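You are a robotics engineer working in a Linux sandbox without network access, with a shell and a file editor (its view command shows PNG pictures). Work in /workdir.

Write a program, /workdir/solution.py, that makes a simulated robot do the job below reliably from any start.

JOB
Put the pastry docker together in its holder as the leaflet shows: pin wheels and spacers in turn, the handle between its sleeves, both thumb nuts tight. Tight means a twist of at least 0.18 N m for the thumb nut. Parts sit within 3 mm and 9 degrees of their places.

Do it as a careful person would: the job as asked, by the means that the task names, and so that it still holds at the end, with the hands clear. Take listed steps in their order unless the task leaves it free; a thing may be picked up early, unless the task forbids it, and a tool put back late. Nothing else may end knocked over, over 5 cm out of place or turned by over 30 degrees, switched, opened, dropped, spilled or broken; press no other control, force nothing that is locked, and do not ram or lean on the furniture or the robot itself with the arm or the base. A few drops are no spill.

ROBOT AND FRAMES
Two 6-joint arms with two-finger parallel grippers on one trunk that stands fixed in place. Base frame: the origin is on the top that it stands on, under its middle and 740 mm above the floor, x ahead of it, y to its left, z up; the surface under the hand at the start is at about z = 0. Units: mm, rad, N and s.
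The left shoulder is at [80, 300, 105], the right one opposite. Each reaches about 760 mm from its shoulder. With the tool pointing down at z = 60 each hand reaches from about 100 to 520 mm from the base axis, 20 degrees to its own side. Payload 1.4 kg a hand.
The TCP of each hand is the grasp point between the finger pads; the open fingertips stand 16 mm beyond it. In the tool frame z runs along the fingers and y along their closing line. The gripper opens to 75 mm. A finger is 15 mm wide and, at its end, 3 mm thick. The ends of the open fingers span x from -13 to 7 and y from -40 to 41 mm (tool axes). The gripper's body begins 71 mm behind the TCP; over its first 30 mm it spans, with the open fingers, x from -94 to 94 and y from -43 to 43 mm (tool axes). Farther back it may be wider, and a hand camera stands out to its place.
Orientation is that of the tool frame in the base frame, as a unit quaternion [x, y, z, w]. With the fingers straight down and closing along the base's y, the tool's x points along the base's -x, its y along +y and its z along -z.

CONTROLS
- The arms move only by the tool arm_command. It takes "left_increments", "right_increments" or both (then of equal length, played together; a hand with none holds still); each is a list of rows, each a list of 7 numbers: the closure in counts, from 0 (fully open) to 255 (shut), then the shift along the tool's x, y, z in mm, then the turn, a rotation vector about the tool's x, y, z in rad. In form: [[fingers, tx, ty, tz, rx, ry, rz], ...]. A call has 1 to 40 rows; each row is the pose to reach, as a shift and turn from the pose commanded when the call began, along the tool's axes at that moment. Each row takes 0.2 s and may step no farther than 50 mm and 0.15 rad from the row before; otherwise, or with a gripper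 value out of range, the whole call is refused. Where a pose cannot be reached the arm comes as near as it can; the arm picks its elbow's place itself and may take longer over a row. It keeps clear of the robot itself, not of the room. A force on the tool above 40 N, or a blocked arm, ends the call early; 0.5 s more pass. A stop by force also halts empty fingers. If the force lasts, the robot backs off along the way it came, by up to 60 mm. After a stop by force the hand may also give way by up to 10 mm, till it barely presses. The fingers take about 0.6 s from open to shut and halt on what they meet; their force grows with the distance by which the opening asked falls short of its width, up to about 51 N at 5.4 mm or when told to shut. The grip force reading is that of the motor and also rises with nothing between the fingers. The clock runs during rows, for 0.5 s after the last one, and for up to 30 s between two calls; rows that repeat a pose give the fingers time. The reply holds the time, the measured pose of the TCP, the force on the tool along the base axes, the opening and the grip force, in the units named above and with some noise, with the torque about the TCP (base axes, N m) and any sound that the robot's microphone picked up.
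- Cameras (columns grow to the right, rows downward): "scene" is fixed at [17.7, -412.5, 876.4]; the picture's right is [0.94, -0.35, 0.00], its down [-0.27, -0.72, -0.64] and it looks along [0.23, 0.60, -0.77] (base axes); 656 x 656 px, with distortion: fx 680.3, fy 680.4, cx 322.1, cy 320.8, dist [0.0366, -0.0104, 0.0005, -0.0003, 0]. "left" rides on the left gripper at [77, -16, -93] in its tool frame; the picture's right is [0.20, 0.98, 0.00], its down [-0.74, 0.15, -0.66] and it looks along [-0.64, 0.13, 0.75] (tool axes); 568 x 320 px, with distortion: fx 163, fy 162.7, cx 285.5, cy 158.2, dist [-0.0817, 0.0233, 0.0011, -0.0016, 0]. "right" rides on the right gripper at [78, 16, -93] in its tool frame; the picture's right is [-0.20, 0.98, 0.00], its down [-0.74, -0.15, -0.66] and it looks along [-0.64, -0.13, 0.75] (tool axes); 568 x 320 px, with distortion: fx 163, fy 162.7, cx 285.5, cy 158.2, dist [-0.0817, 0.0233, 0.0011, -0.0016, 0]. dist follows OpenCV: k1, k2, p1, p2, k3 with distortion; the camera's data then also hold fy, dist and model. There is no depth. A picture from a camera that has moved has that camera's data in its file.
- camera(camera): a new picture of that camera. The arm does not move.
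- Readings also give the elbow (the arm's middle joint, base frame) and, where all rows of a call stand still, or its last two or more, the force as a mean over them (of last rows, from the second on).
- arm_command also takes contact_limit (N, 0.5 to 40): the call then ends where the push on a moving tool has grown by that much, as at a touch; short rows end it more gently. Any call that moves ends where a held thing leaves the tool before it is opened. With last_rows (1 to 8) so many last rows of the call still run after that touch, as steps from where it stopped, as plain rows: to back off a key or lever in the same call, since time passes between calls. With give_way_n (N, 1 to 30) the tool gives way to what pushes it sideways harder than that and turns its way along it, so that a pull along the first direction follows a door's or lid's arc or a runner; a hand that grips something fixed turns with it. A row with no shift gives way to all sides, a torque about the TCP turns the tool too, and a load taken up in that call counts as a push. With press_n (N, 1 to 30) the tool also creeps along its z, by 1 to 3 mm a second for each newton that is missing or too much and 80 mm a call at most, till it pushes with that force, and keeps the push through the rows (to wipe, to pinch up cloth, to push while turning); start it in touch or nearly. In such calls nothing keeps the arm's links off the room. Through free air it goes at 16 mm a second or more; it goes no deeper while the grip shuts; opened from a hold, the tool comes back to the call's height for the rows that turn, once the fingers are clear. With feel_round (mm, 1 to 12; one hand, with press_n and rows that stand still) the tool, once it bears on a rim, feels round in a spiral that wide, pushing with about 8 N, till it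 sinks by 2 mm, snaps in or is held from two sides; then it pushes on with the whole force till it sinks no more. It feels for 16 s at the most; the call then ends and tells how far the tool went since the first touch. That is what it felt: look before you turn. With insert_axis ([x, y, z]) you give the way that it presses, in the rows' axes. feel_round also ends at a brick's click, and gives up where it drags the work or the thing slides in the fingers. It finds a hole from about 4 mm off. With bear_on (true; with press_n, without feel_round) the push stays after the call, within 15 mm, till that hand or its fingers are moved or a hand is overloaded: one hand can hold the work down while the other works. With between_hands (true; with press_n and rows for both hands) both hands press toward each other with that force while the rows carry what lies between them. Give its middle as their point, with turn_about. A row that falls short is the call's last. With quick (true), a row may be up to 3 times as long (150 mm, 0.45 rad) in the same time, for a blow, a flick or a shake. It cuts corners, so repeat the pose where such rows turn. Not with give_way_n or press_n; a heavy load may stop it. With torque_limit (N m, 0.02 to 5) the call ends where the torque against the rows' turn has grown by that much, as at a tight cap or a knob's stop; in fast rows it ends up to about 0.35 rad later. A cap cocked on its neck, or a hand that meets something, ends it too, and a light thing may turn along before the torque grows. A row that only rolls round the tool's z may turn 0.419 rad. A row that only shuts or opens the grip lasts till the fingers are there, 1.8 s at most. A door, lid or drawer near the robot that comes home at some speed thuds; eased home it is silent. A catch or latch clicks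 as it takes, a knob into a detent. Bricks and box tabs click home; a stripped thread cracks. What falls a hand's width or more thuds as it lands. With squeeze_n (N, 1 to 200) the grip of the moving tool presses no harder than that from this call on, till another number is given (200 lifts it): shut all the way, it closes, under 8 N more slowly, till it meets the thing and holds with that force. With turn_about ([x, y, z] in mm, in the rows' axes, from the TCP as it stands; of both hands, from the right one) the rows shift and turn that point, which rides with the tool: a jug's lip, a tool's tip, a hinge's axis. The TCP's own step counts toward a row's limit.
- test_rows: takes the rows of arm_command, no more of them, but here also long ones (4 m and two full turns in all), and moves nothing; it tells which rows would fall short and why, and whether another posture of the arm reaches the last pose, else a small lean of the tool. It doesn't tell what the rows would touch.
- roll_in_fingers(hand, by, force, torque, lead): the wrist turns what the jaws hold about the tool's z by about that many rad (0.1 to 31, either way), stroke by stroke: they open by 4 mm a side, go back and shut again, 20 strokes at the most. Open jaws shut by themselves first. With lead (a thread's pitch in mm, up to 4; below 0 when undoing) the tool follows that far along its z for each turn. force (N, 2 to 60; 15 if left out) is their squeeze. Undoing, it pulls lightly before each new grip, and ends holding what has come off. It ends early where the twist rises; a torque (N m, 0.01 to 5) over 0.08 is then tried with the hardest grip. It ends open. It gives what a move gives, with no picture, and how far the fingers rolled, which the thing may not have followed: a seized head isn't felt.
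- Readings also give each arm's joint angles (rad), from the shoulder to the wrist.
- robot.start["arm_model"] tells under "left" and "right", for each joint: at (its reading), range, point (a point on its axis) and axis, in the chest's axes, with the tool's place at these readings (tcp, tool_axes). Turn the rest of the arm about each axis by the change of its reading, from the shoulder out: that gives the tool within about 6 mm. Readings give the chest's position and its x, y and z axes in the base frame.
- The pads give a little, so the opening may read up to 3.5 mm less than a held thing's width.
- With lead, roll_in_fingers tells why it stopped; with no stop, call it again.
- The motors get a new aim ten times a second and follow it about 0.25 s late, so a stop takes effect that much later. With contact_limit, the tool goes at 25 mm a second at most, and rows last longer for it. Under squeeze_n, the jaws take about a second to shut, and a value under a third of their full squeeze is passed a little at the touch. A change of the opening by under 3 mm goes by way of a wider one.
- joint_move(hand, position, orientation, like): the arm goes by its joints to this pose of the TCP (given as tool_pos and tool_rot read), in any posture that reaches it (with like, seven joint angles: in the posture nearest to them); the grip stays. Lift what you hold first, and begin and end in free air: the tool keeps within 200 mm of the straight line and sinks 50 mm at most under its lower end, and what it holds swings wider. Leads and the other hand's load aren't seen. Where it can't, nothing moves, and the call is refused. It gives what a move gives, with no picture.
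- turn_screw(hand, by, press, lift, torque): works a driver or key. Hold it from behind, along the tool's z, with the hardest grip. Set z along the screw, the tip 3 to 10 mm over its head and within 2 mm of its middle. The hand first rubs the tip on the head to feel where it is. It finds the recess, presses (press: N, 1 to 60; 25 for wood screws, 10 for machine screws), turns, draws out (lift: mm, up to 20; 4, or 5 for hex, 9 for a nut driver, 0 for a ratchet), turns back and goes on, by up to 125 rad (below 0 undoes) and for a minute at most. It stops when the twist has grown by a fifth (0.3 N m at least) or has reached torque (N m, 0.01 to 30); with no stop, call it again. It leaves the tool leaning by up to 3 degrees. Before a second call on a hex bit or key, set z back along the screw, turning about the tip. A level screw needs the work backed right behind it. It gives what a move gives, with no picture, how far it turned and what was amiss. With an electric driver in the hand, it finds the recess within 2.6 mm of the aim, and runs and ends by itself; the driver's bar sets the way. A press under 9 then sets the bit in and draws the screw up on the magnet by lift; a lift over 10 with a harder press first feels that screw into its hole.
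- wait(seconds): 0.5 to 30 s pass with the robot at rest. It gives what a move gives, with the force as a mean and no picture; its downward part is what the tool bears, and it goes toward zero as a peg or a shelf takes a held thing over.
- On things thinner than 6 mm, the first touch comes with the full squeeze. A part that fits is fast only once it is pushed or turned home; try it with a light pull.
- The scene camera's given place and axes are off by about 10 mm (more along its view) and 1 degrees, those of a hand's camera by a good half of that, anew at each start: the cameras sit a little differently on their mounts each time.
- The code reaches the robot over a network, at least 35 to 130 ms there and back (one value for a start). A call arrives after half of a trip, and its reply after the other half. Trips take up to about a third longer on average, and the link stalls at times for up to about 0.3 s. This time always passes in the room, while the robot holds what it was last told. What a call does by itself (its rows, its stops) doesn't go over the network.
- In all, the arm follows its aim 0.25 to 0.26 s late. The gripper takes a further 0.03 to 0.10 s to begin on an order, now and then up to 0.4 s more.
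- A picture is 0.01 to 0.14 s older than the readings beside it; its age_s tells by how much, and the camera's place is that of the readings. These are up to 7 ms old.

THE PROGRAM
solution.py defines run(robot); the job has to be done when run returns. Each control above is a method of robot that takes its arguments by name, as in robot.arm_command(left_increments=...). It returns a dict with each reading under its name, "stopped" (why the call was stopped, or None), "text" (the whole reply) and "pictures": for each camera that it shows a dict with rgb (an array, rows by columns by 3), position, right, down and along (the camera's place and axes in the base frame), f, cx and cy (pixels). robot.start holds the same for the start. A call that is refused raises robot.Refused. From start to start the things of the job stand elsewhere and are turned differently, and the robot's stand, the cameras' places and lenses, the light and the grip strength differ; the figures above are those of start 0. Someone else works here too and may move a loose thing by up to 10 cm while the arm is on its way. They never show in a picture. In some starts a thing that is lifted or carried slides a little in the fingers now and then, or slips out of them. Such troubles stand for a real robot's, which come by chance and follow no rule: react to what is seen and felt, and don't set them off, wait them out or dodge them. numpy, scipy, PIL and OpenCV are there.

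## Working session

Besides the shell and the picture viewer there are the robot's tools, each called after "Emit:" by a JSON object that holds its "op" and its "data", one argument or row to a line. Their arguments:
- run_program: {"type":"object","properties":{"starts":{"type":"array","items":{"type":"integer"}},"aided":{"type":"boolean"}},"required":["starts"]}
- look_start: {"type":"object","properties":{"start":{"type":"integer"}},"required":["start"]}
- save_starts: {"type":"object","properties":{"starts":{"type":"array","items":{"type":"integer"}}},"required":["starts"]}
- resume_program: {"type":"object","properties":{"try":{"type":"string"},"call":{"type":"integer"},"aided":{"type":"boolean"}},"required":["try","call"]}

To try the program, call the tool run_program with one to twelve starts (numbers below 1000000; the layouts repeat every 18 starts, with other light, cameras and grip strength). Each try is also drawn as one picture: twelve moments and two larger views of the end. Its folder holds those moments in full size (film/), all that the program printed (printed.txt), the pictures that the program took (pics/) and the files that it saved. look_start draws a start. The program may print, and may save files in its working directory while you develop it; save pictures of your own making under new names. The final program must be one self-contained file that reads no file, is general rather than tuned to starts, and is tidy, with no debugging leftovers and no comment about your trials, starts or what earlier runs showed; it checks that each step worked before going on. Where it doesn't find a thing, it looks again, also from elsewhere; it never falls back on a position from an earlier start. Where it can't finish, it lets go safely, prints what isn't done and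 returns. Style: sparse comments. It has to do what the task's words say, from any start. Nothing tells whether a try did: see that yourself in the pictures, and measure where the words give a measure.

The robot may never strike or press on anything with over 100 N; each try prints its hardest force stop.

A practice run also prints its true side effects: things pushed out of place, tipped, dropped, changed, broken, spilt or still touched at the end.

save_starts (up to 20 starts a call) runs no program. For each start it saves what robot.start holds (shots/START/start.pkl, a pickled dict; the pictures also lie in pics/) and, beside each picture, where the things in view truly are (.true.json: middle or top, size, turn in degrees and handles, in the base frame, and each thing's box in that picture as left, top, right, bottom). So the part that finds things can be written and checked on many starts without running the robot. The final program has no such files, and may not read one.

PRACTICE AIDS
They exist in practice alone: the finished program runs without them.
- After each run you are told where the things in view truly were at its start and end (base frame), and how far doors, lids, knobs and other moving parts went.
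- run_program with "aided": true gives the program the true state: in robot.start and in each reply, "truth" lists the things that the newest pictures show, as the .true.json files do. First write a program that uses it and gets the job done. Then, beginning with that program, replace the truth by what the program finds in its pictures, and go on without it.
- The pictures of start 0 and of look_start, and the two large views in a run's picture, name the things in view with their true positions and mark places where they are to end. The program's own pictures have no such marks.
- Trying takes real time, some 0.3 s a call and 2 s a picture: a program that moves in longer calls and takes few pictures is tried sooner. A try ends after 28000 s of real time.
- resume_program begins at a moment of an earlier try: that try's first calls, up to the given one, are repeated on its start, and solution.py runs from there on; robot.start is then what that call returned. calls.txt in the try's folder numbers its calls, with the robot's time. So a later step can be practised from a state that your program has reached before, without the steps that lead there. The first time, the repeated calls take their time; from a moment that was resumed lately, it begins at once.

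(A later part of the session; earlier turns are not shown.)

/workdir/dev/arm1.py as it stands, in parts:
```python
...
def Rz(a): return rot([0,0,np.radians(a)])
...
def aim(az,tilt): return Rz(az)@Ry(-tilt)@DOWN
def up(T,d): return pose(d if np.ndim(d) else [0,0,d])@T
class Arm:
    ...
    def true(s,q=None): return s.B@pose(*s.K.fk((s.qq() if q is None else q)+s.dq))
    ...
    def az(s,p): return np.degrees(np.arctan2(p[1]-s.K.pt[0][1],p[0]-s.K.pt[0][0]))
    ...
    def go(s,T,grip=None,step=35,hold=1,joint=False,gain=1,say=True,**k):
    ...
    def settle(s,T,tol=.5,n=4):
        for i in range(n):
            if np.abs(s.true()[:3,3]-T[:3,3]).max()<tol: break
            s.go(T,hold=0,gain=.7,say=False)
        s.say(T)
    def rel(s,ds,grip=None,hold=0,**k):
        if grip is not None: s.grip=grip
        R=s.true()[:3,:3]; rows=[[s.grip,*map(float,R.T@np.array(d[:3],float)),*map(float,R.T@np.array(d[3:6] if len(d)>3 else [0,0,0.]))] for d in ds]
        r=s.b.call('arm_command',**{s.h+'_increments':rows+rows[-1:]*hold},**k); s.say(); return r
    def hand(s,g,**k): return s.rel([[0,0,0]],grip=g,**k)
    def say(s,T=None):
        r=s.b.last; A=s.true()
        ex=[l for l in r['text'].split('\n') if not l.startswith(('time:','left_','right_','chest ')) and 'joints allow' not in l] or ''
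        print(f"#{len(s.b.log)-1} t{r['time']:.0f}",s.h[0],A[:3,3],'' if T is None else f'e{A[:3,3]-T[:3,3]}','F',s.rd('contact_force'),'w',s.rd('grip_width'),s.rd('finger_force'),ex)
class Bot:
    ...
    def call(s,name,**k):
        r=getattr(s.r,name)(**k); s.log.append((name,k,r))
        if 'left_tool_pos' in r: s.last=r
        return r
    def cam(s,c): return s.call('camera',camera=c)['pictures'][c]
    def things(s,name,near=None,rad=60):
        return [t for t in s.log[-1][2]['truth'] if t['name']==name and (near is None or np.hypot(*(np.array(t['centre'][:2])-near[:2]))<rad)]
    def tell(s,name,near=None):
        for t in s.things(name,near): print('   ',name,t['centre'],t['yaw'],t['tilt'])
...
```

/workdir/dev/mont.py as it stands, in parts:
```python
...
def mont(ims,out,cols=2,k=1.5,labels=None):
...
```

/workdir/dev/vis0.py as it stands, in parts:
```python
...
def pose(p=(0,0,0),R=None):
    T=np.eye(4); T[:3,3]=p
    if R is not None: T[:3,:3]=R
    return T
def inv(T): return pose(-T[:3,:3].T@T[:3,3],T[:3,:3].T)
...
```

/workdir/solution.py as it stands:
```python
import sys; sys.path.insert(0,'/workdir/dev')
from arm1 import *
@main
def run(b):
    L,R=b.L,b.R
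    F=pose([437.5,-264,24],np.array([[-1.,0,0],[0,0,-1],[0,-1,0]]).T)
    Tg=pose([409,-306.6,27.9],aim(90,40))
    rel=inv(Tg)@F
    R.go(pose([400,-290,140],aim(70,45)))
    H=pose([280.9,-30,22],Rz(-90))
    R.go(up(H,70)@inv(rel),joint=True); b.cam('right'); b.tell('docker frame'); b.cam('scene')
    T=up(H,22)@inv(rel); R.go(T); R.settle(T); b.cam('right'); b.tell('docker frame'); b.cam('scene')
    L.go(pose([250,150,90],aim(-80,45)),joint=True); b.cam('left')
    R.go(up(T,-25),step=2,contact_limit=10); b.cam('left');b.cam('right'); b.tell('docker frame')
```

View /workdir/v/a.png

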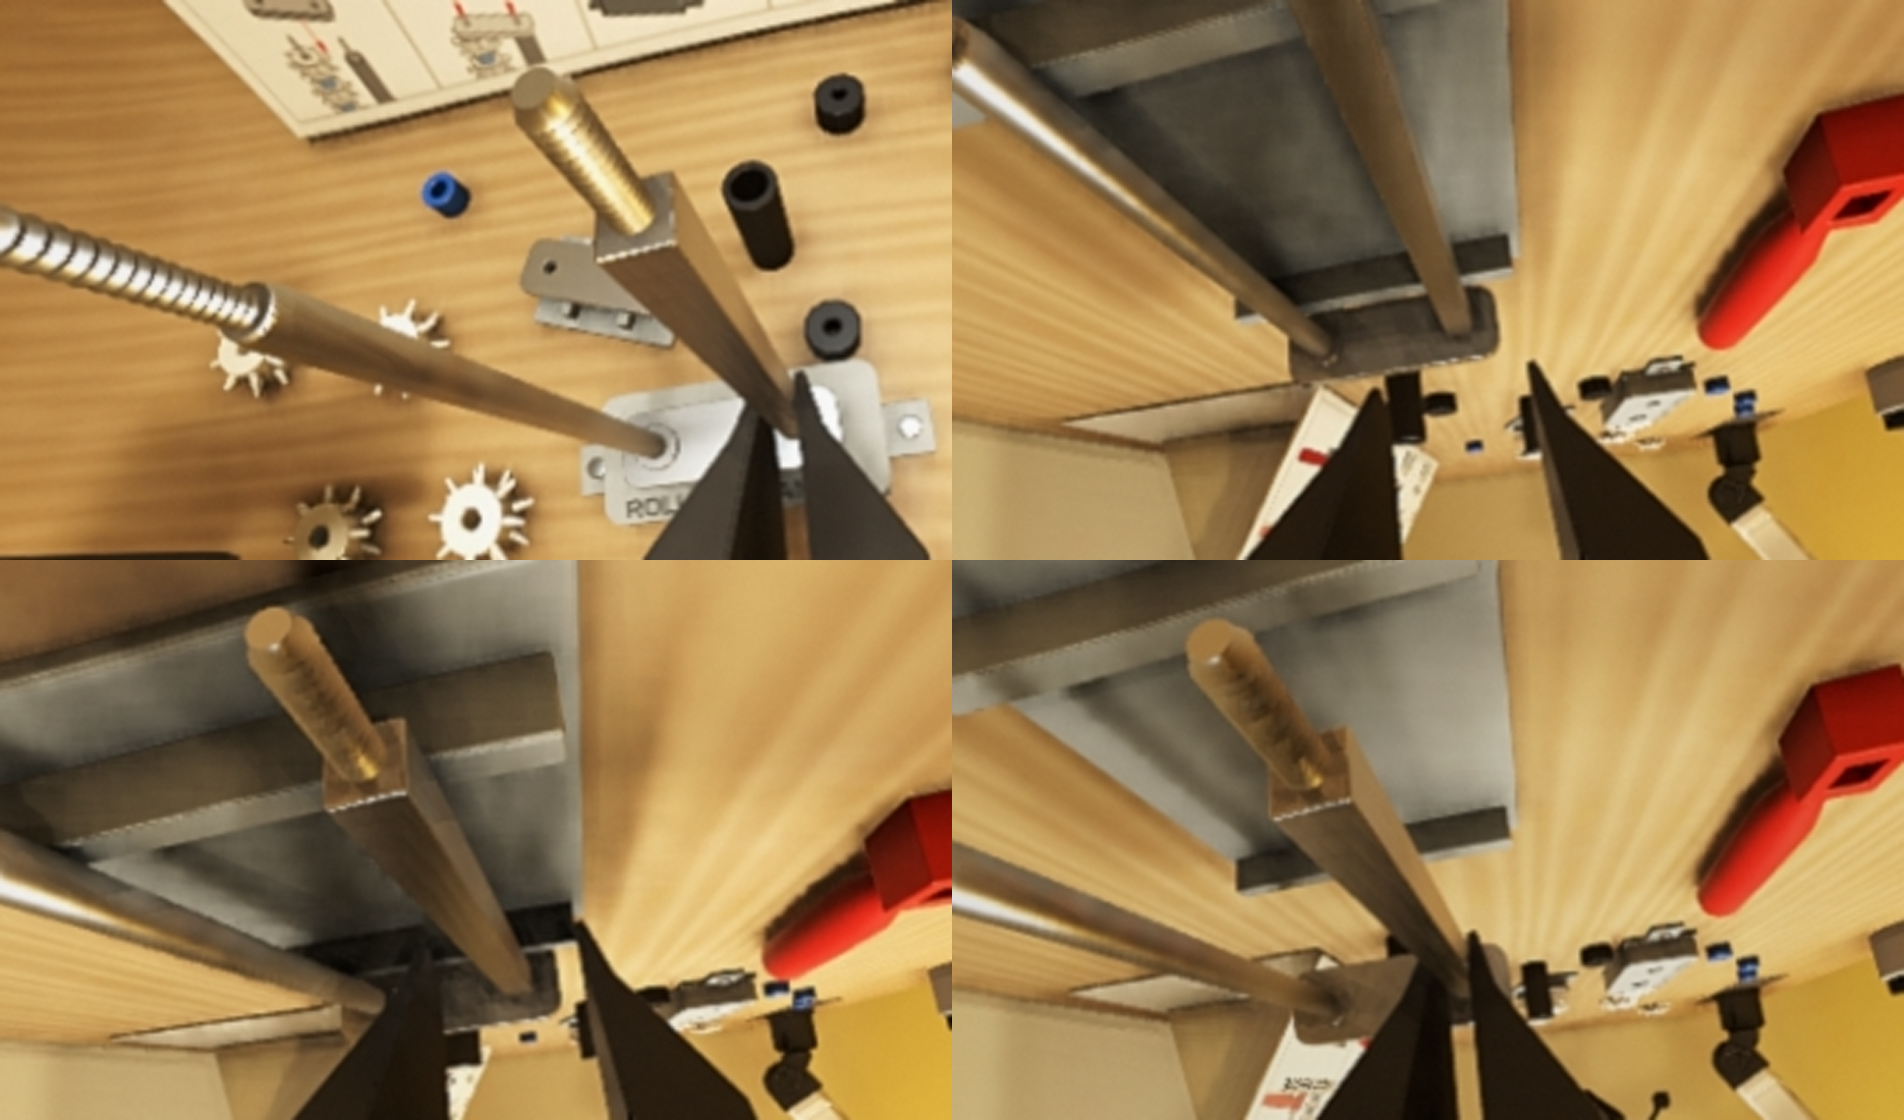

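```bash
cd /workdir/dev; tail -3 ../runs/008_start12/calls.txt; cat > e3.py <<'E'
import sys; sys.path.insert(0,'/workdir/dev')
from arm1 import *
@main
def run(b):
    L,R=b.L,b.R
    L.go(pose([330,120,60],aim(-100,60)),grip=0,joint=True); b.cam('left')
    ax=list(map(float,R.true()[:3,:3].T@[0,0,-1]))
    R.rel([[0,0,0]]*8,press_n=8,insert_axis=ax); b.cam('left'); b.tell('docker frame')
    R.rel([[0,0,0]]*8,press_n=12,insert_axis=ax,give_way_n=2); b.cam('left'); b.tell('docker frame')
    R.rel([[0,0,0]]*4,press_n=12,insert_axis=ax,feel_round=3); b.cam('left'); b.tell('docker frame')
E
cp e3.py ../solution.py
```

```text
37 57.4 s arm_command
38 57.5 s camera
39 57.7 s camera
```

Emit:
{"op": "resume_program", "data": {
  "try": "008_start12",
  "call": 37,
  "aided": true
}}

```text
start 12: the program ran to its end; ended at 81 s after 8 calls; force stops 0; side effects: dock frame is still touched; picture: runs/009_start12/film.png
truly, at the start (base frame, mm): docker frame middle [437.0, -329.0, 24.0], turned -180.0 degrees; pin wheel middle [263.0, 105.0, 7.0], turned 105.0 degrees; spacer ring middle [152.0, 52.0, 6.0], turned 36.0 degrees; pin wheel middle [263.0, 195.0, 7.0], turned 113.0 degrees; spacer ring middle [212.0, -23.0, 6.0], turned -69.0 degrees; pin wheel middle [183.0, 323.0, 7.0], turned 122.0 degrees; spacer ring middle [122.0, 122.0, 6.0], turned 68.0 degrees; pin wheel middle [378.0, 257.0, 7.0], turned 82.0 degrees; spacer ring middle [452.0, 134.0, 6.0], turned 170.0 degrees; pin wheel middle [361.0, 157.0, 7.0], turned -180.0 degrees; long sleeve middle [379.0, -50.0, 24.0], turned 80.0 degrees; long sleeve middle [460.0, -166.0, 24.0], turned 17.0 degrees; docker handle middle [281.0, -251.0, 12.0], turned 95.0 degrees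; cheek plate middle [372.0, 32.0, 16.0], turned -110.0 degrees; thumb nut middle [450.0, -94.0, 7.0], turned 72.0 degrees; thumb nut middle [328.0, -75.0, 7.0], turned 128.0 degrees
truly, at the end (base frame, mm): docker frame middle [280.0, -29.0, 87.0], turned -91.0 degrees; pin wheel middle [263.0, 105.0, 7.0], turned 105.0 degrees; spacer ring middle [152.0, 52.0, 6.0], turned 36.0 degrees; pin wheel middle [263.0, 195.0, 7.0], turned 113.0 degrees; spacer ring middle [212.0, -23.0, 6.0], turned -69.0 degrees; pin wheel middle [183.0, 323.0, 7.0], turned 122.0 degrees; spacer ring middle [122.0, 122.0, 6.0], turned 68.0 degrees; pin wheel middle [378.0, 257.0, 7.0], turned 82.0 degrees; spacer ring middle [452.0, 134.0, 6.0], turned 170.0 degrees; pin wheel middle [361.0, 157.0, 7.0], turned -180.0 degrees; long sleeve middle [379.0, -50.0, 24.0], turned 80.0 degrees; long sleeve middle [460.0, -166.0, 24.0], turned 17.0 degrees; docker handle middle [281.0, -251.0, 12.0], turned 95.0 degrees; cheek plate middle [372.0, 32.0, 16.0], turned -110.0 degrees; thumb nut middle [450.0, -94.0, 7.0], turned 72.0 degrees; thumb nut middle [328.0, -75.0, 7.0], turned 128.0 degrees
#1 t59 l [329.1 120.1  60.2] e[-0.9  0.1  0.2] F [-5.3 -1.3  0. ] w 75.1 0.1 
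#3 t62 r [277.9 -58.5  61.1]  F [-8.1 -3.3  7.6] w 9.9 50.0 
    docker frame [282.0, -30.0, 86.0] -90.0 0
#5 t64 r [276.8 -58.2  60.1]  F [-4.4 -5.1  9.4] w 9.9 50.1 
    docker frame [281.0, -30.0, 86.0] -90.0 0
#7 t81 r [272.9 -55.5  59.2]  F [ -0.3 -12.1   9.3] w 10.0 49.9 ['the right tool went since the first touch: [-1.6, 0.7, 0.1]']
    docker frame [280.0, -29.0, 87.0] -91.0 1
```

```bash
cd /workdir/dev; tail -8 ../runs/009_start12/calls.txt; cat > e4.py <<'E'
import sys; sys.path.insert(0,'/workdir/dev')
from arm1 import *
@main
def run(b):
    L,R=b.L,b.R
    R.rel([[0,0,2]]); R.hand(130); b.cam('left'); b.tell('docker frame')
    R.go(R.true()@pose([0,0,-60])); R.go(pose([250,-250,150],aim(20,20)),joint=True)
    # push the axle sideways with shut fingertips
    T=pose([255,-2,150],aim(0,60)); L.go(pose([230,60,160],aim(-30,40)),joint=True,grip=255); L.go(T,joint=True); L.settle(T)
    for i in range(7):
        L.rel([[2,0,0]]); b.cam('scene'); b.tell('docker frame')
    L.rel([[-25,0,0]]); b.cam('scene'); b.tell('docker frame')
    L.go(pose([230,80,150],aim(-30,30)),joint=True,grip=0)
    for P,yaw,off,z in (([263,105],105,0,2),([263,195],113,11.25,2),([361,157],180,22.5,2)):
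        a0=L.az(P); az=yaw+off+45*round((a0-yaw-off)/45)
        T=pose([*P,z],aim(az,15))@pose([-5,0,-15])
        L.go(up(T,40),grip=0); L.go(up(T,8)); L.settle(up(T,8)); L.go(T); L.settle(T); b.cam('left'); L.hand(255); b.cam('left'); b.tell('pin wheel',P)
        L.go(up(T,30)); b.cam('left'); b.tell('pin wheel',P); L.go(up(T,1)); L.hand(0); L.go(up(T,40))
E
cp e4.py ../solution.py
```

```text
38 59.4 s arm_command
39 59.5 s camera
40 61.8 s arm_command
41 61.9 s camera
42 64.1 s arm_command
43 64.2 s camera
44 81.1 s arm_command
45 81.2 s camera
```

Emit:
{"op": "resume_program", "data": {
  "try": "009_start12",
  "call": 42,
  "aided": true
}}

```text
start 12: the program ran to its end; ended at 144 s after 82 calls; force stops 0; side effects: none; picture: runs/010_start12/film.png
truly, at the start (base frame, mm): docker frame middle [437.0, -329.0, 24.0], turned -180.0 degrees; pin wheel middle [263.0, 105.0, 7.0], turned 105.0 degrees; spacer ring middle [152.0, 52.0, 6.0], turned 36.0 degrees; pin wheel middle [263.0, 195.0, 7.0], turned 113.0 degrees; spacer ring middle [212.0, -23.0, 6.0], turned -69.0 degrees; pin wheel middle [183.0, 323.0, 7.0], turned 122.0 degrees; spacer ring middle [122.0, 122.0, 6.0], turned 68.0 degrees; pin wheel middle [378.0, 257.0, 7.0], turned 82.0 degrees; spacer ring middle [452.0, 134.0, 6.0], turned 170.0 degrees; pin wheel middle [361.0, 157.0, 7.0], turned -180.0 degrees; long sleeve middle [379.0, -50.0, 24.0], turned 80.0 degrees; long sleeve middle [460.0, -166.0, 24.0], turned 17.0 degrees; docker handle middle [281.0, -251.0, 12.0], turned 95.0 degrees; cheek plate middle [372.0, 32.0, 16.0], turned -110.0 degrees; thumb nut middle [450.0, -94.0, 7.0], turned 72.0 degrees; thumb nut middle [328.0, -75.0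, 7.0], turned 128.0 degrees
truly, at the end (base frame, mm): docker frame middle [281.0, -30.0, 86.0], turned -90.0 degrees; pin wheel middle [264.0, 105.0, 7.0], turned 104.0 degrees; spacer ring middle [152.0, 52.0, 6.0], turned 36.0 degrees; pin wheel middle [263.0, 195.0, 7.0], turned 113.0 degrees; spacer ring middle [212.0, -23.0, 6.0], turned -69.0 degrees; pin wheel middle [183.0, 323.0, 7.0], turned 122.0 degrees; spacer ring middle [122.0, 122.0, 6.0], turned 68.0 degrees; pin wheel middle [378.0, 257.0, 7.0], turned 82.0 degrees; spacer ring middle [452.0, 134.0, 6.0], turned 170.0 degrees; pin wheel middle [361.0, 156.0, 7.0], turned -180.0 degrees; long sleeve middle [379.0, -50.0, 24.0], turned 80.0 degrees; long sleeve middle [460.0, -166.0, 24.0], turned 17.0 degrees; docker handle middle [281.0, -251.0, 12.0], turned 95.0 degrees; cheek plate middle [372.0, 32.0, 16.0], turned -110.0 degrees; thumb nut middle [450.0, -94.0, 7.0], turned 72.0 degrees; thumb nut middle [328.0, -75.0, 7.0], turned 128.0 degrees
.7] F [-0.4 -0.5  1.6] w 74.8 0.0 
#30 t99 l [264.  102.9  28.1] e[ 0.2 -1.7  2.3] F [ 2.2 -1.   1.3] w 74.8 0.1 
#34 t102 l [264.  104.1  24.8] e[ 0.2 -0.5 -1. ] F [-3.3  3.3 -0.4] w 74.8 0.1 
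#35 t103 l [264.2 104.8  18.8] e[0.4 0.3 1. ] F [-0.4  0.5  1.1] w 74.8 0.1 
#39 t107 l [264.4 104.3  17.8] e[ 0.5 -0.2 -0. ] F [ 0.3 -0.8 -1.8] w 74.8 0.0 
#41 t109 l [263.9 103.6  17.2]  F [-0.4 -0.7 -0.6] w 52.8 49.6 
    pin wheel [263.0, 104.0, 7.0] 105.0 0
#43 t110 l [264.1 104.   48.2] e[ 0.3 -0.6  0.4] F [-2.3  3.  -2.4] w 52.8 49.8 
    pin wheel [263.0, 105.0, 38.0] 105.0 0
#45 t111 l [264.8 104.8  19.7] e[1.  0.2 0.9] F [ 0.1 -0.3  0.8] w 52.8 50.4 
#46 t112 l [264.5 104.8  19.2]  F [-0.9 -0.6  1.6] w 74.9 0.0 
#47 t113 l [262.7 105.7  56.7] e[-1.1  1.1 -1.1] F [ 0.1 -0.6 -1.8] w 74.9 0.1 
#48 t115 l [261.8 194.7  57.2] e[-2.1 -0.1 -0.6] F [ 2.9 -1.1  0.9] w 74.9 0.1 
#49 t116 l [264.  195.9  25.9] e[0.1 1.1 0.2] F [-0.4  0.6  1.3] w 74.9 0.1 
#53 t119 l [264.1 195.   25.6] e[ 0.1  0.2 -0.2] F [-0.5  0.4 -1.6] w 74.9 0.1 
#54 t120 l [263.5 194.8  18.8] e[-0.4  0.   1. ] F [0.8 0.4 1.3] w 74.9 0.0 
#56 t122 l [263.6 194.9  17.5] e[-0.3  0.1 -0.3] F [-2.1  1.6 -0.4] w 74.9 0.1 
#58 t124 l [264.8 194.3  17.3]  F [ 0.8 -0.7  0.5] w 51.7 50.0 
    pin wheel [263.0, 194.0, 7.0] 112.0 1
#60 t125 l [263.9 193.6  49.7] e[ 0.  -1.2  1.9] F [ 0.6  0.5 -2.2] w 51.7 50.1 
    pin wheel [262.0, 193.0, 40.0] 113.0 1
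#62 t126 l [264.8 196.6  19. ] e[0.9 1.8 0.2] F [-0.6 -0.7  1.9] w 51.7 50.2 
#63 t127 l [264.6 196.7  18.4]  F [0.2 0.4 0.9] w 74.5 0.0 
#64 t128 l [264.4 194.9  55.1] e[ 0.5  0.  -2.7] F [ 0.5  0.4 -3.3] w 74.5 0.0 
#65 t130 l [360.7 156.6  57.7] e[-1.2 -0.1 -0.1] F [-3.6  1.  -2. ] w 74.5 0.0 
#66 t131 l [360.6 157.2  29.7] e[-1.3  0.6  3.9] F [-0.2 -0.3  1.7] w 74.5 0.0 
#70 t134 l [362.5 156.   25.7] e[ 0.7 -0.6 -0.1] F [-0.2  0.  -0.2] w 74.5 0.0 
#71 t135 l [362.3 155.6  18.7] e[ 0.4 -1.   0.9] F [-0.6 -0.1 -0.1] w 74.5 0.0 
#74 t138 l [361.5 156.9  17.9] e[-0.4  0.3  0.1] F [ 2.7 -1.4  0.8] w 74.5 0.0 
#76 t139 l [362.3 157.2  18.3]  F [-0.9  0.9  0.2] w 52.8 50.3 
    pin wheel [361.0, 157.0, 8.0] -180.0 0
#78 t140 l [361.2 157.3  47.7] e[-0.7  0.7 -0.1] F [-0.5  1.2 -2.1] w 52.8 50.3 
    pin wheel [360.0, 157.0, 37.0] -180.0 0
#80 t142 l [361.8 156.4  20.1] e[-0.1 -0.2  1.3] F [-0.3 -0.1  0.5] w 52.8 49.9 
#81 t143 l [361.7 156.5  19.8]  F [-0.3  0.1  0.4] w 74.8 0.0 
#82 t144 l [363.3 157.   55.8] e[ 1.5  0.4 -2. ] F [-0.4  0.4 -1.9] w 74.8 0.0
```

```bash
cd /workdir; head -34 runs/010_start12/printed.txt; ls runs/010_start12/pics/*left.png | tr '\n' ' '; python3 - <<'E'
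import cv2,sys,glob
sys.path.insert(0,'dev')
from mont import mont
b=[cv2.imread(f) for f in sorted(glob.glob('runs/010_start12/pics/*left.png'),key=lambda f:int(f.split('/')[-1].split('_')[0]))]
mont([x[40:200,180:400] for x in b[-9:]],'v/a.png',3,2.9)
E
```

```text
#1 t65 r [276.9 -58.2  60.4]  F [-2.6 -4.8  4.5] w 9.7 50.7 
#2 t66 r [275.5 -56.7  56. ]  F [-2.1  0.9  0.8] w 36.8 0.0 
    docker frame [281.0, -30.0, 86.0] -90.0 0
#4 t68 r [228.3 -54.1  91.6] e[-0.6  2.6 -2.3] F [ 0.3 -0.7 -2.2] w 36.8 0.1 
#5 t75 r [ 251.  -252.5  148.7] e[ 1.  -2.5 -1.3] F [0.3 1.4 2.3] w 36.8 0.0 
#6 t79 l [228.7  60.9 157.7] e[-1.3  0.9 -2.3] F [ 0.3  0.3 -0.6] w 0.0 38.6 
#7 t82 l [256.5  -4.2 152.1] e[ 1.5 -2.2  2.1] F [ 0.4  3.6 -1.8] w 0.0 38.5 
#11 t86 l [255.   -1.4 150.8] e[0.  0.6 0.8] F [-0.9  1.6 -0.6] w 0.0 38.1 
#12 t86 l [257.2  -1.3 150.2]  F [-0.5 -0.7  1. ] w 0.0 39.1 
    docker frame [281.0, -30.0, 86.0] -90.0 0
#14 t87 l [259.8  -1.  150.2]  F [-1.5  2.7  0. ] w 0.0 38.5 
    docker frame [282.0, -30.0, 86.0] -90.0 1
#16 t88 l [261.4  -0.7 150.4]  F [-1.4  1.3 -0.1] w 0.0 38.0 
    docker frame [283.0, -30.0, 86.0] -90.0 1
#18 t89 l [263.6  -0.7 149.8]  F [-1.7 -2.7  1. ] w 0.0 38.7 
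    docker frame [284.0, -30.0, 87.0] -90.0 2
#20 t90 l [265.3  -0.6 150.1]  F [-0.4  2.1 -1.2] w 0.0 39.1 
    docker frame [285.0, -30.0, 87.0] -90.0 3
#22 t91 l [266.8  -0.7 150.3]  F [-0.6  2.7 -1.1] w 0.0 38.6 
    docker frame [286.0, -30.0, 87.0] -90.0 4
#24 t92 l [268.9  -1.  150.4]  F [-1.   0.9  1.5] w 0.0 38.2 
    docker frame [287.0, -30.0, 87.0] -90.0 5
#26 t93 l [245.9  -3.4 150.5]  F [ 1.3  3.4 -3. ] w 0.0 39.0 
    docker frame [281.0, -30.0, 86.0] -90.0 0
#28 t96 l [228.4  82.  150.2] e[-1.6  2.   0.2] F [-0.3 -2.5  0.5] w 74.8 0.0 
#29 t98 l [262.7 108.   57.1] e[-1.1  3.5 -0.7] F [-0.4 -0.5  1.6] w 74.8 0.0 
#30 t99 l [264.  102.9  28.1] e[ 0.2 -1.7  2.3] F [ 2.2 -1.   1.3] w 74.8 0.1 
#34 t102 l [264.  104.1  24.8] e[ 0.2 -0.5 -1. ] F [-3.3  3.3 -0.4] w 74.8 0.1 
#35 t103 l [264.2 104.8  18.8] e[0.4 0.3 1. ] F [-0.4  0.5  1.1] w 74.8 0.1 
#39 t107 l [264.4 104.3  17.8] e[ 0.5 -0.2 -0. ] F [ 0.3 -0.8 -1.8] w 74.8 0.0 
#41 t109 l [263.9 103.6  17.2]  F [-0.4 -0.7 -0.6] w 52.8 49.6 
    pin wheel [263.0, 104.0, 7.0] 105.0 0
#43 t110 l [264.1 104.   48.2] e[ 0.3 -0.6  0.4] F [-2.3  3.  -2.4] w 52.8 49.8 
    pin wheel [263.0, 105.0, 38.0] 105.0 0
runs/010_start12/pics/060_left.png runs/010_start12/pics/102_left.png runs/010_start12/pics/104_left.png runs/010_start12/pics/107_left.png runs/010_start12/pics/121_left.png runs/010_start12/pics/124_left.png runs/010_start12/pics/126_left.png runs/010_start12/pics/142_left.png runs/010_start12/pics/144_left.png runs/010_start12/pics/146_left.png 
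```

View /workdir/v/a.png

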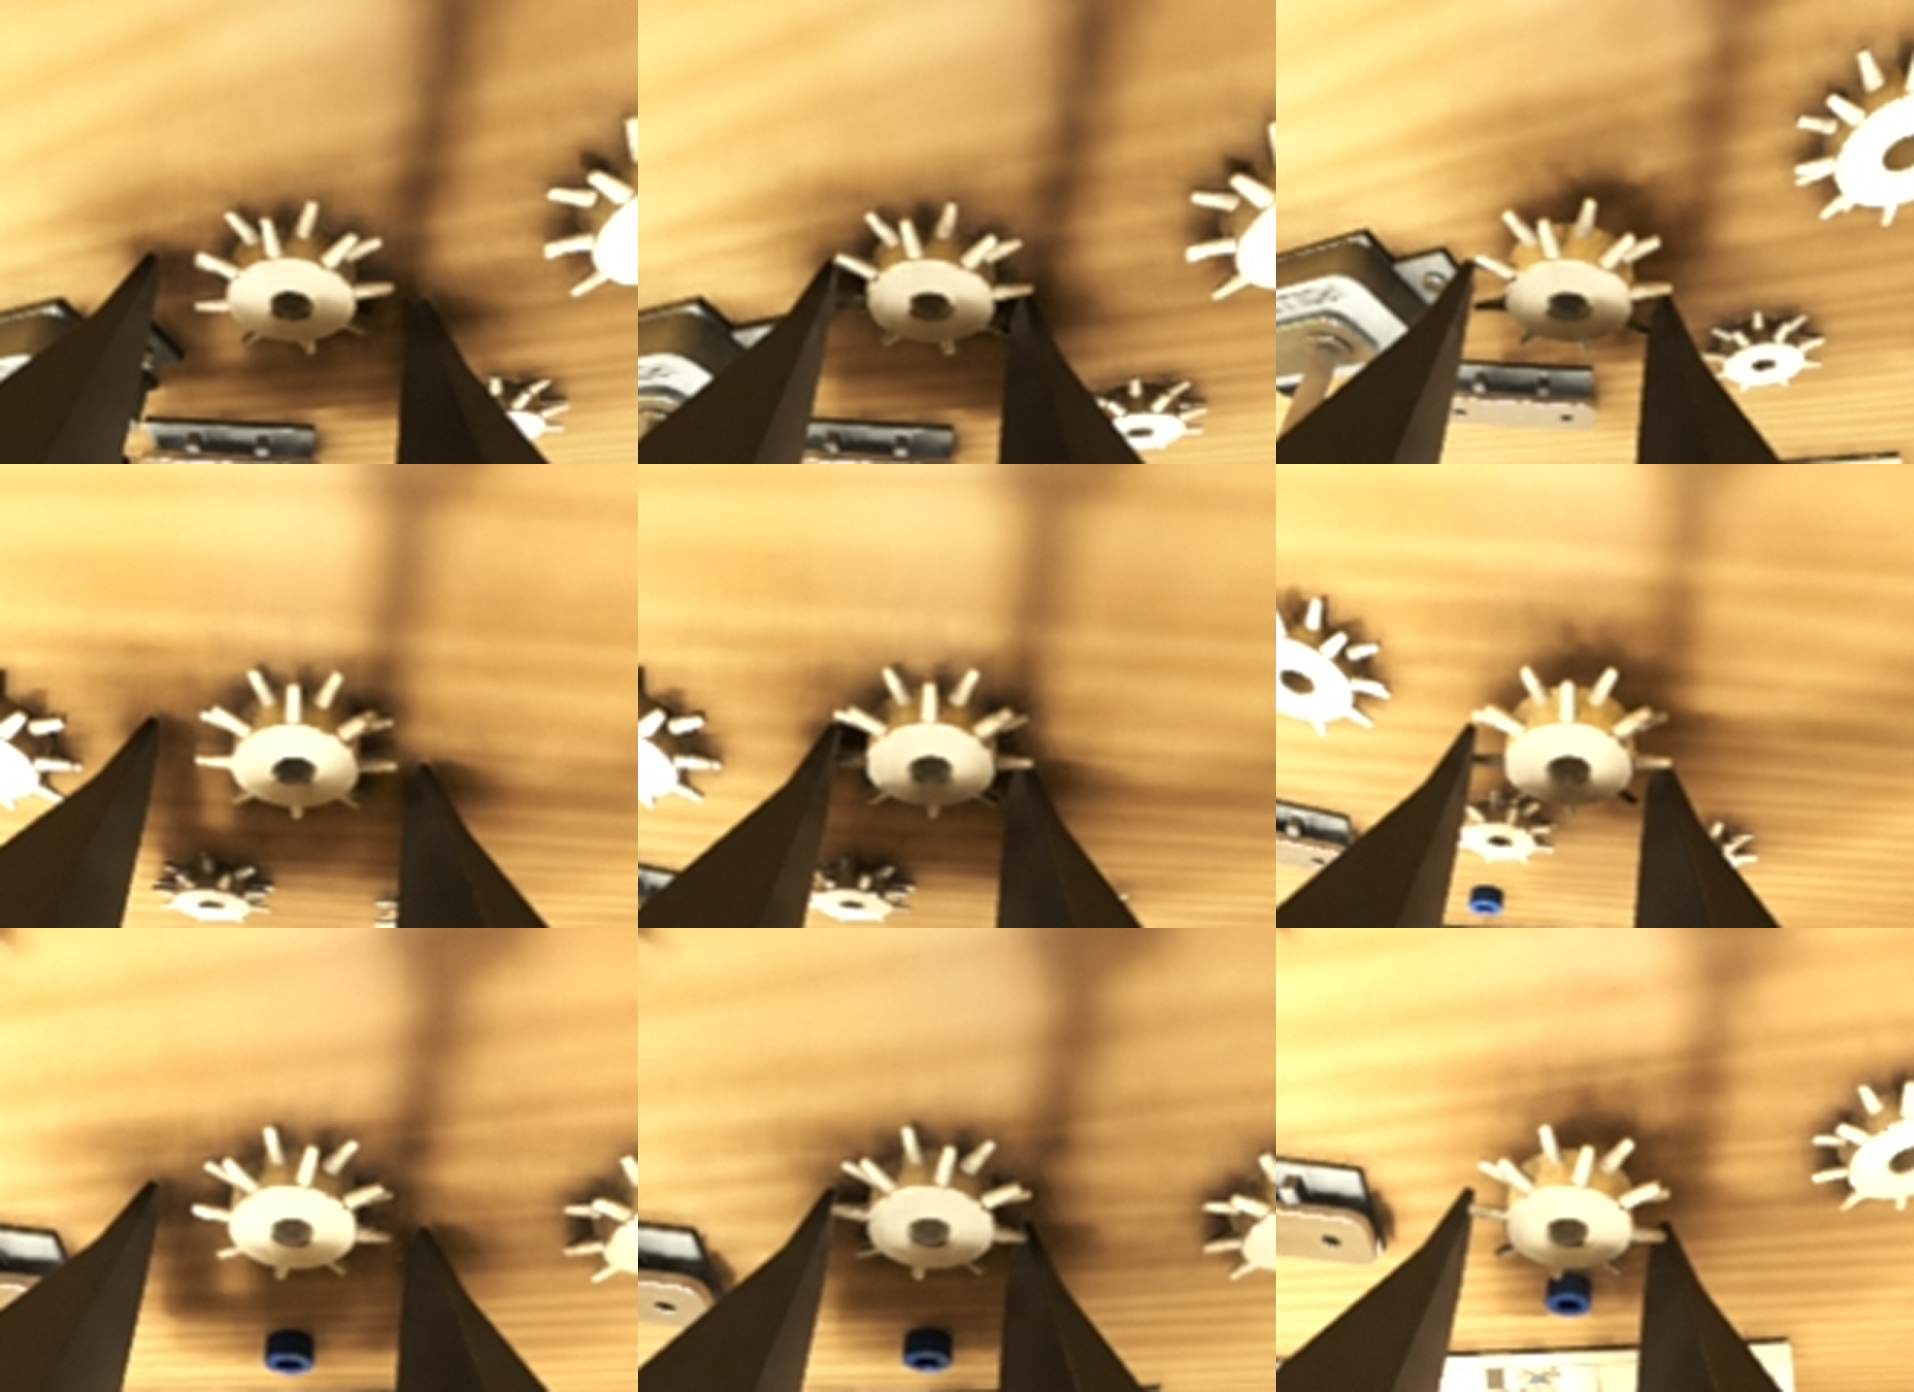

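```bash
cd /workdir/dev; tail -2 ../runs/010_start12/calls.txt; cat > e5.py <<'E'
import sys; sys.path.insert(0,'/workdir/dev')
from arm1 import *
A=np.array([280.9,-2,0])
def pick(b,L,P,tilt=20,z=2,az=None,g=0):
    T=pose([*P,z],aim(L.az(P) if az is None else az,tilt))@pose([-3,0,-15])
    L.go(up(T,60),grip=g,joint=True,say=False); L.go(up(T,8),say=False); L.settle(up(T,8),.8,2); L.go(T,say=False); L.settle(T,.8,2); L.hand(255)
    rel=inv(L.true())@pose([*P,0],Rz(L.az(P) if az is None else az)); L.go(up(T,100),say=False); return rel
@main
def run(b):
    L,R=b.L,b.R
    R.go(pose([250,-130,165],aim(75,55)),joint=True,grip=0)
    for P,off in (([264,105],[0,0]),([263,195],[1.8,0]),([361,156],[0,1.8]),([378,257],[-1.8,0]),([183,323],[0,-1.8])):
        rel=pick(b,L,P); at=lambda z:pose(A+[*off,z],Rz(L.az(A)))@inv(rel)
        L.go(pose([240,90,185],aim(-40,20)),joint=True,say=False)
        L.go(at(178),joint=True); L.go(at(169),say=False); L.settle(at(169)); b.cam('left'); b.cam('right'); b.tell('pin wheel',A)
        L.go(at(151),step=4); L.settle(at(151)); b.cam('left'); b.cam('right');b.tell('pin wheel',A); b.tell('docker frame')
        L.hand(0); b.cam('right'); b.tell('pin wheel',A); b.call('wait',seconds=3); L.say(); b.cam('right'); b.tell('pin wheel',A)
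        z=max(t['centre'][2] for t in b.things('pin wheel',A))
        if z>140: break
        L.go(at(178),say=False); L.go(pose([240,90,185],aim(-40,20)),joint=True,say=False)
E
cp e5.py ../solution.py
```

```text
123 142.7 s arm_command
124 144.0 s arm_command
```

Emit:
{"op": "resume_program", "data": {
  "try": "010_start12",
  "call": 124,
  "aided": true
}}

```text
start 12: the program crashed; ended at 279 s after 117 calls; force stops 0; side effects: none; picture: runs/011_start12/film.png
truly, at the start (base frame, mm): docker frame middle [437.0, -329.0, 24.0], turned -180.0 degrees; pin wheel middle [263.0, 105.0, 7.0], turned 105.0 degrees; spacer ring middle [152.0, 52.0, 6.0], turned 36.0 degrees; pin wheel middle [263.0, 195.0, 7.0], turned 113.0 degrees; spacer ring middle [212.0, -23.0, 6.0], turned -69.0 degrees; pin wheel middle [183.0, 323.0, 7.0], turned 122.0 degrees; spacer ring middle [122.0, 122.0, 6.0], turned 68.0 degrees; pin wheel middle [378.0, 257.0, 7.0], turned 82.0 degrees; spacer ring middle [452.0, 134.0, 6.0], turned 170.0 degrees; pin wheel middle [361.0, 157.0, 7.0], turned -180.0 degrees; long sleeve middle [379.0, -50.0, 24.0], turned 80.0 degrees; long sleeve middle [460.0, -166.0, 24.0], turned 17.0 degrees; docker handle middle [281.0, -251.0, 12.0], turned 95.0 degrees; cheek plate middle [372.0, 32.0, 16.0], turned -110.0 degrees; thumb nut middle [450.0, -94.0, 7.0], turned 72.0 degrees; thumb nut middle [328.0, -75.0, 7.0], turned 128.0 degrees
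truly, at the end (base frame, mm): docker frame middle [281.0, -30.0, 86.0], turned -90.0 degrees; pin wheel middle [281.0, -2.0, 36.0], turned 101.0 degrees; spacer ring middle [152.0, 52.0, 6.0], turned 36.0 degrees; pin wheel middle [281.0, -1.0, 50.0], turned 61.0 degrees; spacer ring middle [212.0, -23.0, 6.0], turned -69.0 degrees; pin wheel middle [183.0, 323.0, 7.0], turned 122.0 degrees; spacer ring middle [122.0, 122.0, 6.0], turned 68.0 degrees; pin wheel middle [281.0, -2.0, 78.0], turned 33.0 degrees; spacer ring middle [452.0, 134.0, 6.0], turned 170.0 degrees; pin wheel middle [281.0, -2.0, 64.0], turned 137.0 degrees; long sleeve middle [379.0, -50.0, 24.0], turned 80.0 degrees; long sleeve middle [460.0, -166.0, 24.0], turned 17.0 degrees; docker handle middle [281.0, -251.0, 12.0], turned 95.0 degrees; cheek plate middle [372.0, 32.0, 16.0], turned -110.0 degrees; thumb nut middle [450.0, -94.0, 7.0], turned 72.0 degrees; thumb nut middle [328.0, -75.0, 7.0], turned 128.0 degrees
l [376.5 257.1  16.6]  F [-0.8  0.2 -0.3] w 52.6 49.8 
#89 t248 l [278.9   1.4 194.3] e[ 0.8  2.2 -0.3] F [-2.1  3.  -2.5] w 52.6 50.0 
#94 t253 l [278.1  -1.4 184.8] e[-0.  -0.6 -0.8] F [ 1.8 -2.6  1.3] w 52.6 49.2 
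    pin wheel [281.0, -2.0, 36.0] 101.0 0
    pin wheel [281.0, -1.0, 50.0] 61.0 0
    pin wheel [279.0, 0.0, 174.0] 35.0 0
    pin wheel [281.0, -2.0, 64.0] 137.0 0
#97 t255 l [277.4  -2.  168.9] e[-0.8 -1.2  1.3] F [ 2.1 -2.8  2. ] w 52.6 50.3 
#99 t257 l [278.6  -0.8 167.3] e[ 0.5  0.  -0.3] F [ 3.3 -3.8  2.6] w 52.6 49.9 
    pin wheel [281.0, -2.0, 36.0] 101.0 0
    pin wheel [281.0, -1.0, 50.0] 61.0 0
    pin wheel [279.0, -1.0, 157.0] 36.0 0
    pin wheel [281.0, -2.0, 64.0] 137.0 0
    docker frame [281.0, -30.0, 86.0] -90.0 0
#102 t258 l [278.8  -0.7 167. ]  F [-0.2  0.1 -0.4] w 74.8 0.0 
    pin wheel [281.0, -2.0, 36.0] 101.0 0
    pin wheel [281.0, -1.0, 50.0] 61.0 0
    pin wheel [281.0, -2.0, 78.0] 33.0 0
    pin wheel [281.0, -2.0, 64.0] 137.0 0
#104 t262 l [278.8  -0.7 167.1]  F [0.  0.4 0.1] w 74.8 0.0 
    pin wheel [281.0, -2.0, 36.0] 101.0 0
    pin wheel [281.0, -1.0, 50.0] 61.0 0
    pin wheel [281.0, -2.0, 78.0] 33.0 0
    pin wheel [281.0, -2.0, 64.0] 137.0 0
#111 t270 l [201.5 302.3 102.7] e[ 20.7 -20.3  77.5] F [-1.1  0.4 -0.4] w 74.8 0.1 ["left hand out of reach, approached as far as the arm can: row 1 (row 1: the arm would meet the robot's body; short by 29.0 mm and 0.052 rad)"]
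#114 t273 l [201.5 302.3 102.7] e[ 20.7 -20.3  85.5] F [-0.6 -0.1  0. ] w 74.8 0.0 ["left hand out of reach, approached as far as the arm can: row 1 (row 1: the arm would meet the robot's body; short by 31.0 mm and 0.052 rad)"]
#115 t274 l [201.9 302.2 102.5]  F [ 0.3 -0.1  0.3] w 0.2 38.4 
Traceback (most recent call last):
  File "/workdir/dev/arm1.py", line 80, in run
    try: f(b)
         ~^^^
  File "solution.py", line 15, in run
    L.go(at(178),joint=True); L.go(at(169),say=False); L.settle(at(169)); b.cam('left'); b.cam('right'); b.tell('pin wheel',A)
    ~~~~^^^^^^^^^^^^^^^^^^^^
  File "/workdir/dev/arm1.py", line 38, in go
    if s.K.margin(q1)<.005: raise Exception(f'UNREACHABLE {T[:3,3]} {q1}')
                            ^^^^^^^^^^^^^^^^^^^^^^^^^^^^^^^^^^^^^^^^^^^^^^
Exception: UNREACHABLE [270.3 -29.8 280.5] None
```

```bash
cd /workdir; grep -v '\[281.0, -[12].0, \(36\|50\|64\).0\]' runs/011_start12/printed.txt | head -60 | cut -c1-200; python3 - <<'E'
import cv2,sys,glob
sys.path.insert(0,'dev')
from mont import mont
key=lambda f:int(f.split('/')[-1].split('_')[0])
b=[cv2.imread(f) for f in sorted(glob.glob('runs/011_start12/pics/*left.png'),key=key)]
c=[cv2.imread(f) for f in sorted(glob.glob('runs/011_start12/pics/*right.png'),key=key)]
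mont([x[0:200,150:420] for x in b[:6]]+[x[0:200,150:420] for x in (c[0],c[1],c[5])],'v/a.png',3,2.4)
E
```

```text
#1 t147 r [ 248.6 -130.9  162.9] e[-1.4 -0.9 -2.1] F [ 0.2 -0.8  0.2] w 75.1 0.0 
#4 t151 l [262.4 105.9  25.2] e[ 0.  -0.7  0.1] F [ 1.6 -1.3  1.1] w 74.6 0.0 
#5 t152 l [262.2 107.   17.2] e[-0.1  0.4  0.1] F [-0.1  0.3  0.8] w 74.6 0.1 
#6 t153 l [263.5 106.6  17.2]  F [-0.6 -0.3  0.2] w 52.0 49.8 
#9 t158 l [282.1  -1.8 192.4] e[ 1.4 -1.5 -2.8] F [-2.2  2.3 -2.2] w 51.7 49.5 
#14 t163 l [280.8  -0.7 186.5] e[ 0.1 -0.4  0.3] F [ 0.   0.  -1.3] w 51.7 49.6 
    pin wheel [281.0, 0.0, 177.0] 94.0 0
#17 t165 l [280.6  -0.4 170.4] e[-0.  -0.1  2.2] F [ 1.5 -2.1  2.1] w 51.7 50.1 
#18 t166 l [280.4   0.  168.4] e[-0.3  0.3  0.2] F [ 2.5 -3.1  2.2] w 51.7 50.1 
    pin wheel [281.0, 1.0, 158.0] 94.0 0
    docker frame [281.0, -30.0, 86.0] -90.0 0
#21 t167 l [280.5   0.  169.3]  F [-1.2  1.3 -0.8] w 74.9 0.1 
#23 t171 l [280.5  -0.1 169.3]  F [-1.8  0.8 -0.8] w 74.9 0.1 
#30 t179 l [262.3 195.7  25.5] e[ 1.4 -0.4  0.4] F [-1.  -0.6 -1.6] w 74.9 0.0 
#31 t180 l [260.3 196.   17.8] e[-0.6 -0.1  0.7] F [-1.  -0.1  2.2] w 74.9 0.0 
#32 t182 l [260.2 195.7  17.9]  F [ 1.7 -0.5  1.1] w 51.4 49.8 
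#35 t187 l [282.4  -1.4 196.9] e[ 1.8 -1.3  1.1] F [-2.4  5.1 -4.5] w 51.4 49.9 
#40 t192 l [280.    0.2 187.5] e[-0.5  0.4  0.7] F [-3.8  5.3 -4.4] w 51.4 50.0 
    pin wheel [282.0, 1.0, 177.0] 86.0 1
#43 t194 l [280.5   0.3 168.6] e[-0.1  0.4 -0.2] F [ 1.8 -1.5  1.3] w 51.4 49.8 
#43 t194 l [280.5   0.3 168.6] e[-0.1  0.4 -0.2] F [ 1.8 -1.5  1.3] w 51.4 49.8 
    pin wheel [282.0, 1.0, 158.0] 86.0 1
    docker frame [281.0, -30.0, 86.0] -90.0 0
#46 t195 l [280.5   0.6 168.2]  F [ 0.5 -0.8  1.1] w 74.5 0.0 
#48 t199 l [280.5   0.6 168.2]  F [ 0.6 -0.9  1. ] w 74.5 0.0 
#55 t208 l [358.9 157.2  23.8] e[-0.   0.2 -1.4] F [ 2.6 -1.6  0.4] w 74.5 0.2 
#57 t210 l [358.5 156.8  17.3] e[-0.4 -0.2  0.1] F [0.  0.4 1.9] w 74.5 0.1 
#58 t211 l [359.3 156.   17.5]  F [ 0.  -0.4  0. ] w 52.7 49.6 
#61 t217 l [279.4   0.5 199.4] e[-0.  -0.1  3.9] F [-1.6  4.7 -3.9] w 52.7 49.9 
#66 t221 l [279.2   0.4 185.8] e[-0.2 -0.2 -0.8] F [ 2.7 -1.8  2.9] w 52.7 49.8 
    pin wheel [281.0, 1.0, 175.0] 152.0 0
#69 t223 l [279.5   0.5 170.7] e[ 0.1 -0.1  2.2] F [ 0.9 -0.7  0.9] w 52.7 50.0 
#70 t224 l [279.    0.2 168.8] e[-0.5 -0.4  0.3] F [ 2.9 -3.8  2.5] w 52.7 50.0 
    pin wheel [280.0, 1.0, 158.0] 152.0 0
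    docker frame [281.0, -30.0, 86.0] -90.0 0
#73 t225 l [279.1   0.2 168.6]  F [0.3 0.  0. ] w 74.4 0.2 
#75 t229 l [279.1   0.2 168.6]  F [ 0.3 -0.2  0.1] w 74.4 0.1 
#82 t238 l [376.5 256.4  25.5] e[ 0.8 -0.9  0.4] F [ 3.2 -0.7 -0.1] w 74.4 0.2 
#85 t241 l [376.5 257.1  17.2] e[ 0.8 -0.2  0.1] F [ 2.7 -0.8  1.6] w 74.4 0.1 
#86 t242 l [376.5 257.1  16.6]  F [-0.8  0.2 -0.3] w 52.6 49.8 
#89 t248 l [278.9   1.4 194.3] e[ 0.8  2.2 -0.3] F [-2.1  3.  -2.5] w 52.6 50.0 
#94 t253 l [278.1  -1.4 184.8] e[-0.  -0.6 -0.8] F [ 1.8 -2.6  1.3] w 52.6 49.2 
    pin wheel [279.0, 0.0, 174.0] 35.0 0
#97 t255 l [277.4  -2.  168.9] e[-0.8 -1.2  1.3] F [ 2.1 -2.8  2. ] w 52.6 50.3 
#99 t257 l [278.6  -0.8 167.3] e[ 0.5  0.  -0.3] F [ 3.3 -3.8  2.6] w 52.6 49.9 
    pin wheel [279.0, -1.0, 157.0] 36.0 0
    docker frame [281.0, -30.0, 86.0] -90.0 0
#102 t258 l [278.8  -0.7 167. ]  F [-0.2  0.1 -0.4] w 74.8 0.0 
    pin wheel [281.0, -2.0, 78.0] 33.0 0
#104 t262 l [278.8  -0.7 167.1]  F [0.  0.4 0.1] w 74.8 0.0 
    pin wheel [281.0, -2.0, 78.0] 33.0 0
#111 t270 l [201.5 302.3 102.7] e[ 20.7 -20.3  77.5] F [-1.1  0.4 -0.4] w 74.8 0.1 ["left hand out of reach, approached as far as the arm can: row 1 (row 1: the arm would meet the robot's body; short 
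#114 t273 l [201.5 302.3 102.7] e[ 20.7 -20.3  85.5] F [-0.6 -0.1  0. ] w 74.8 0.0 ["left hand out of reach, approached as far as the arm can: row 1 (row 1: the arm would meet the robot's body; short 
#115 t274 l [201.9 302.2 102.5]  F [ 0.3 -0.1  0.3] w 0.2 38.4 
Traceback (most recent call last):
  File "/workdir/dev/arm1.py", line 80, in run
```

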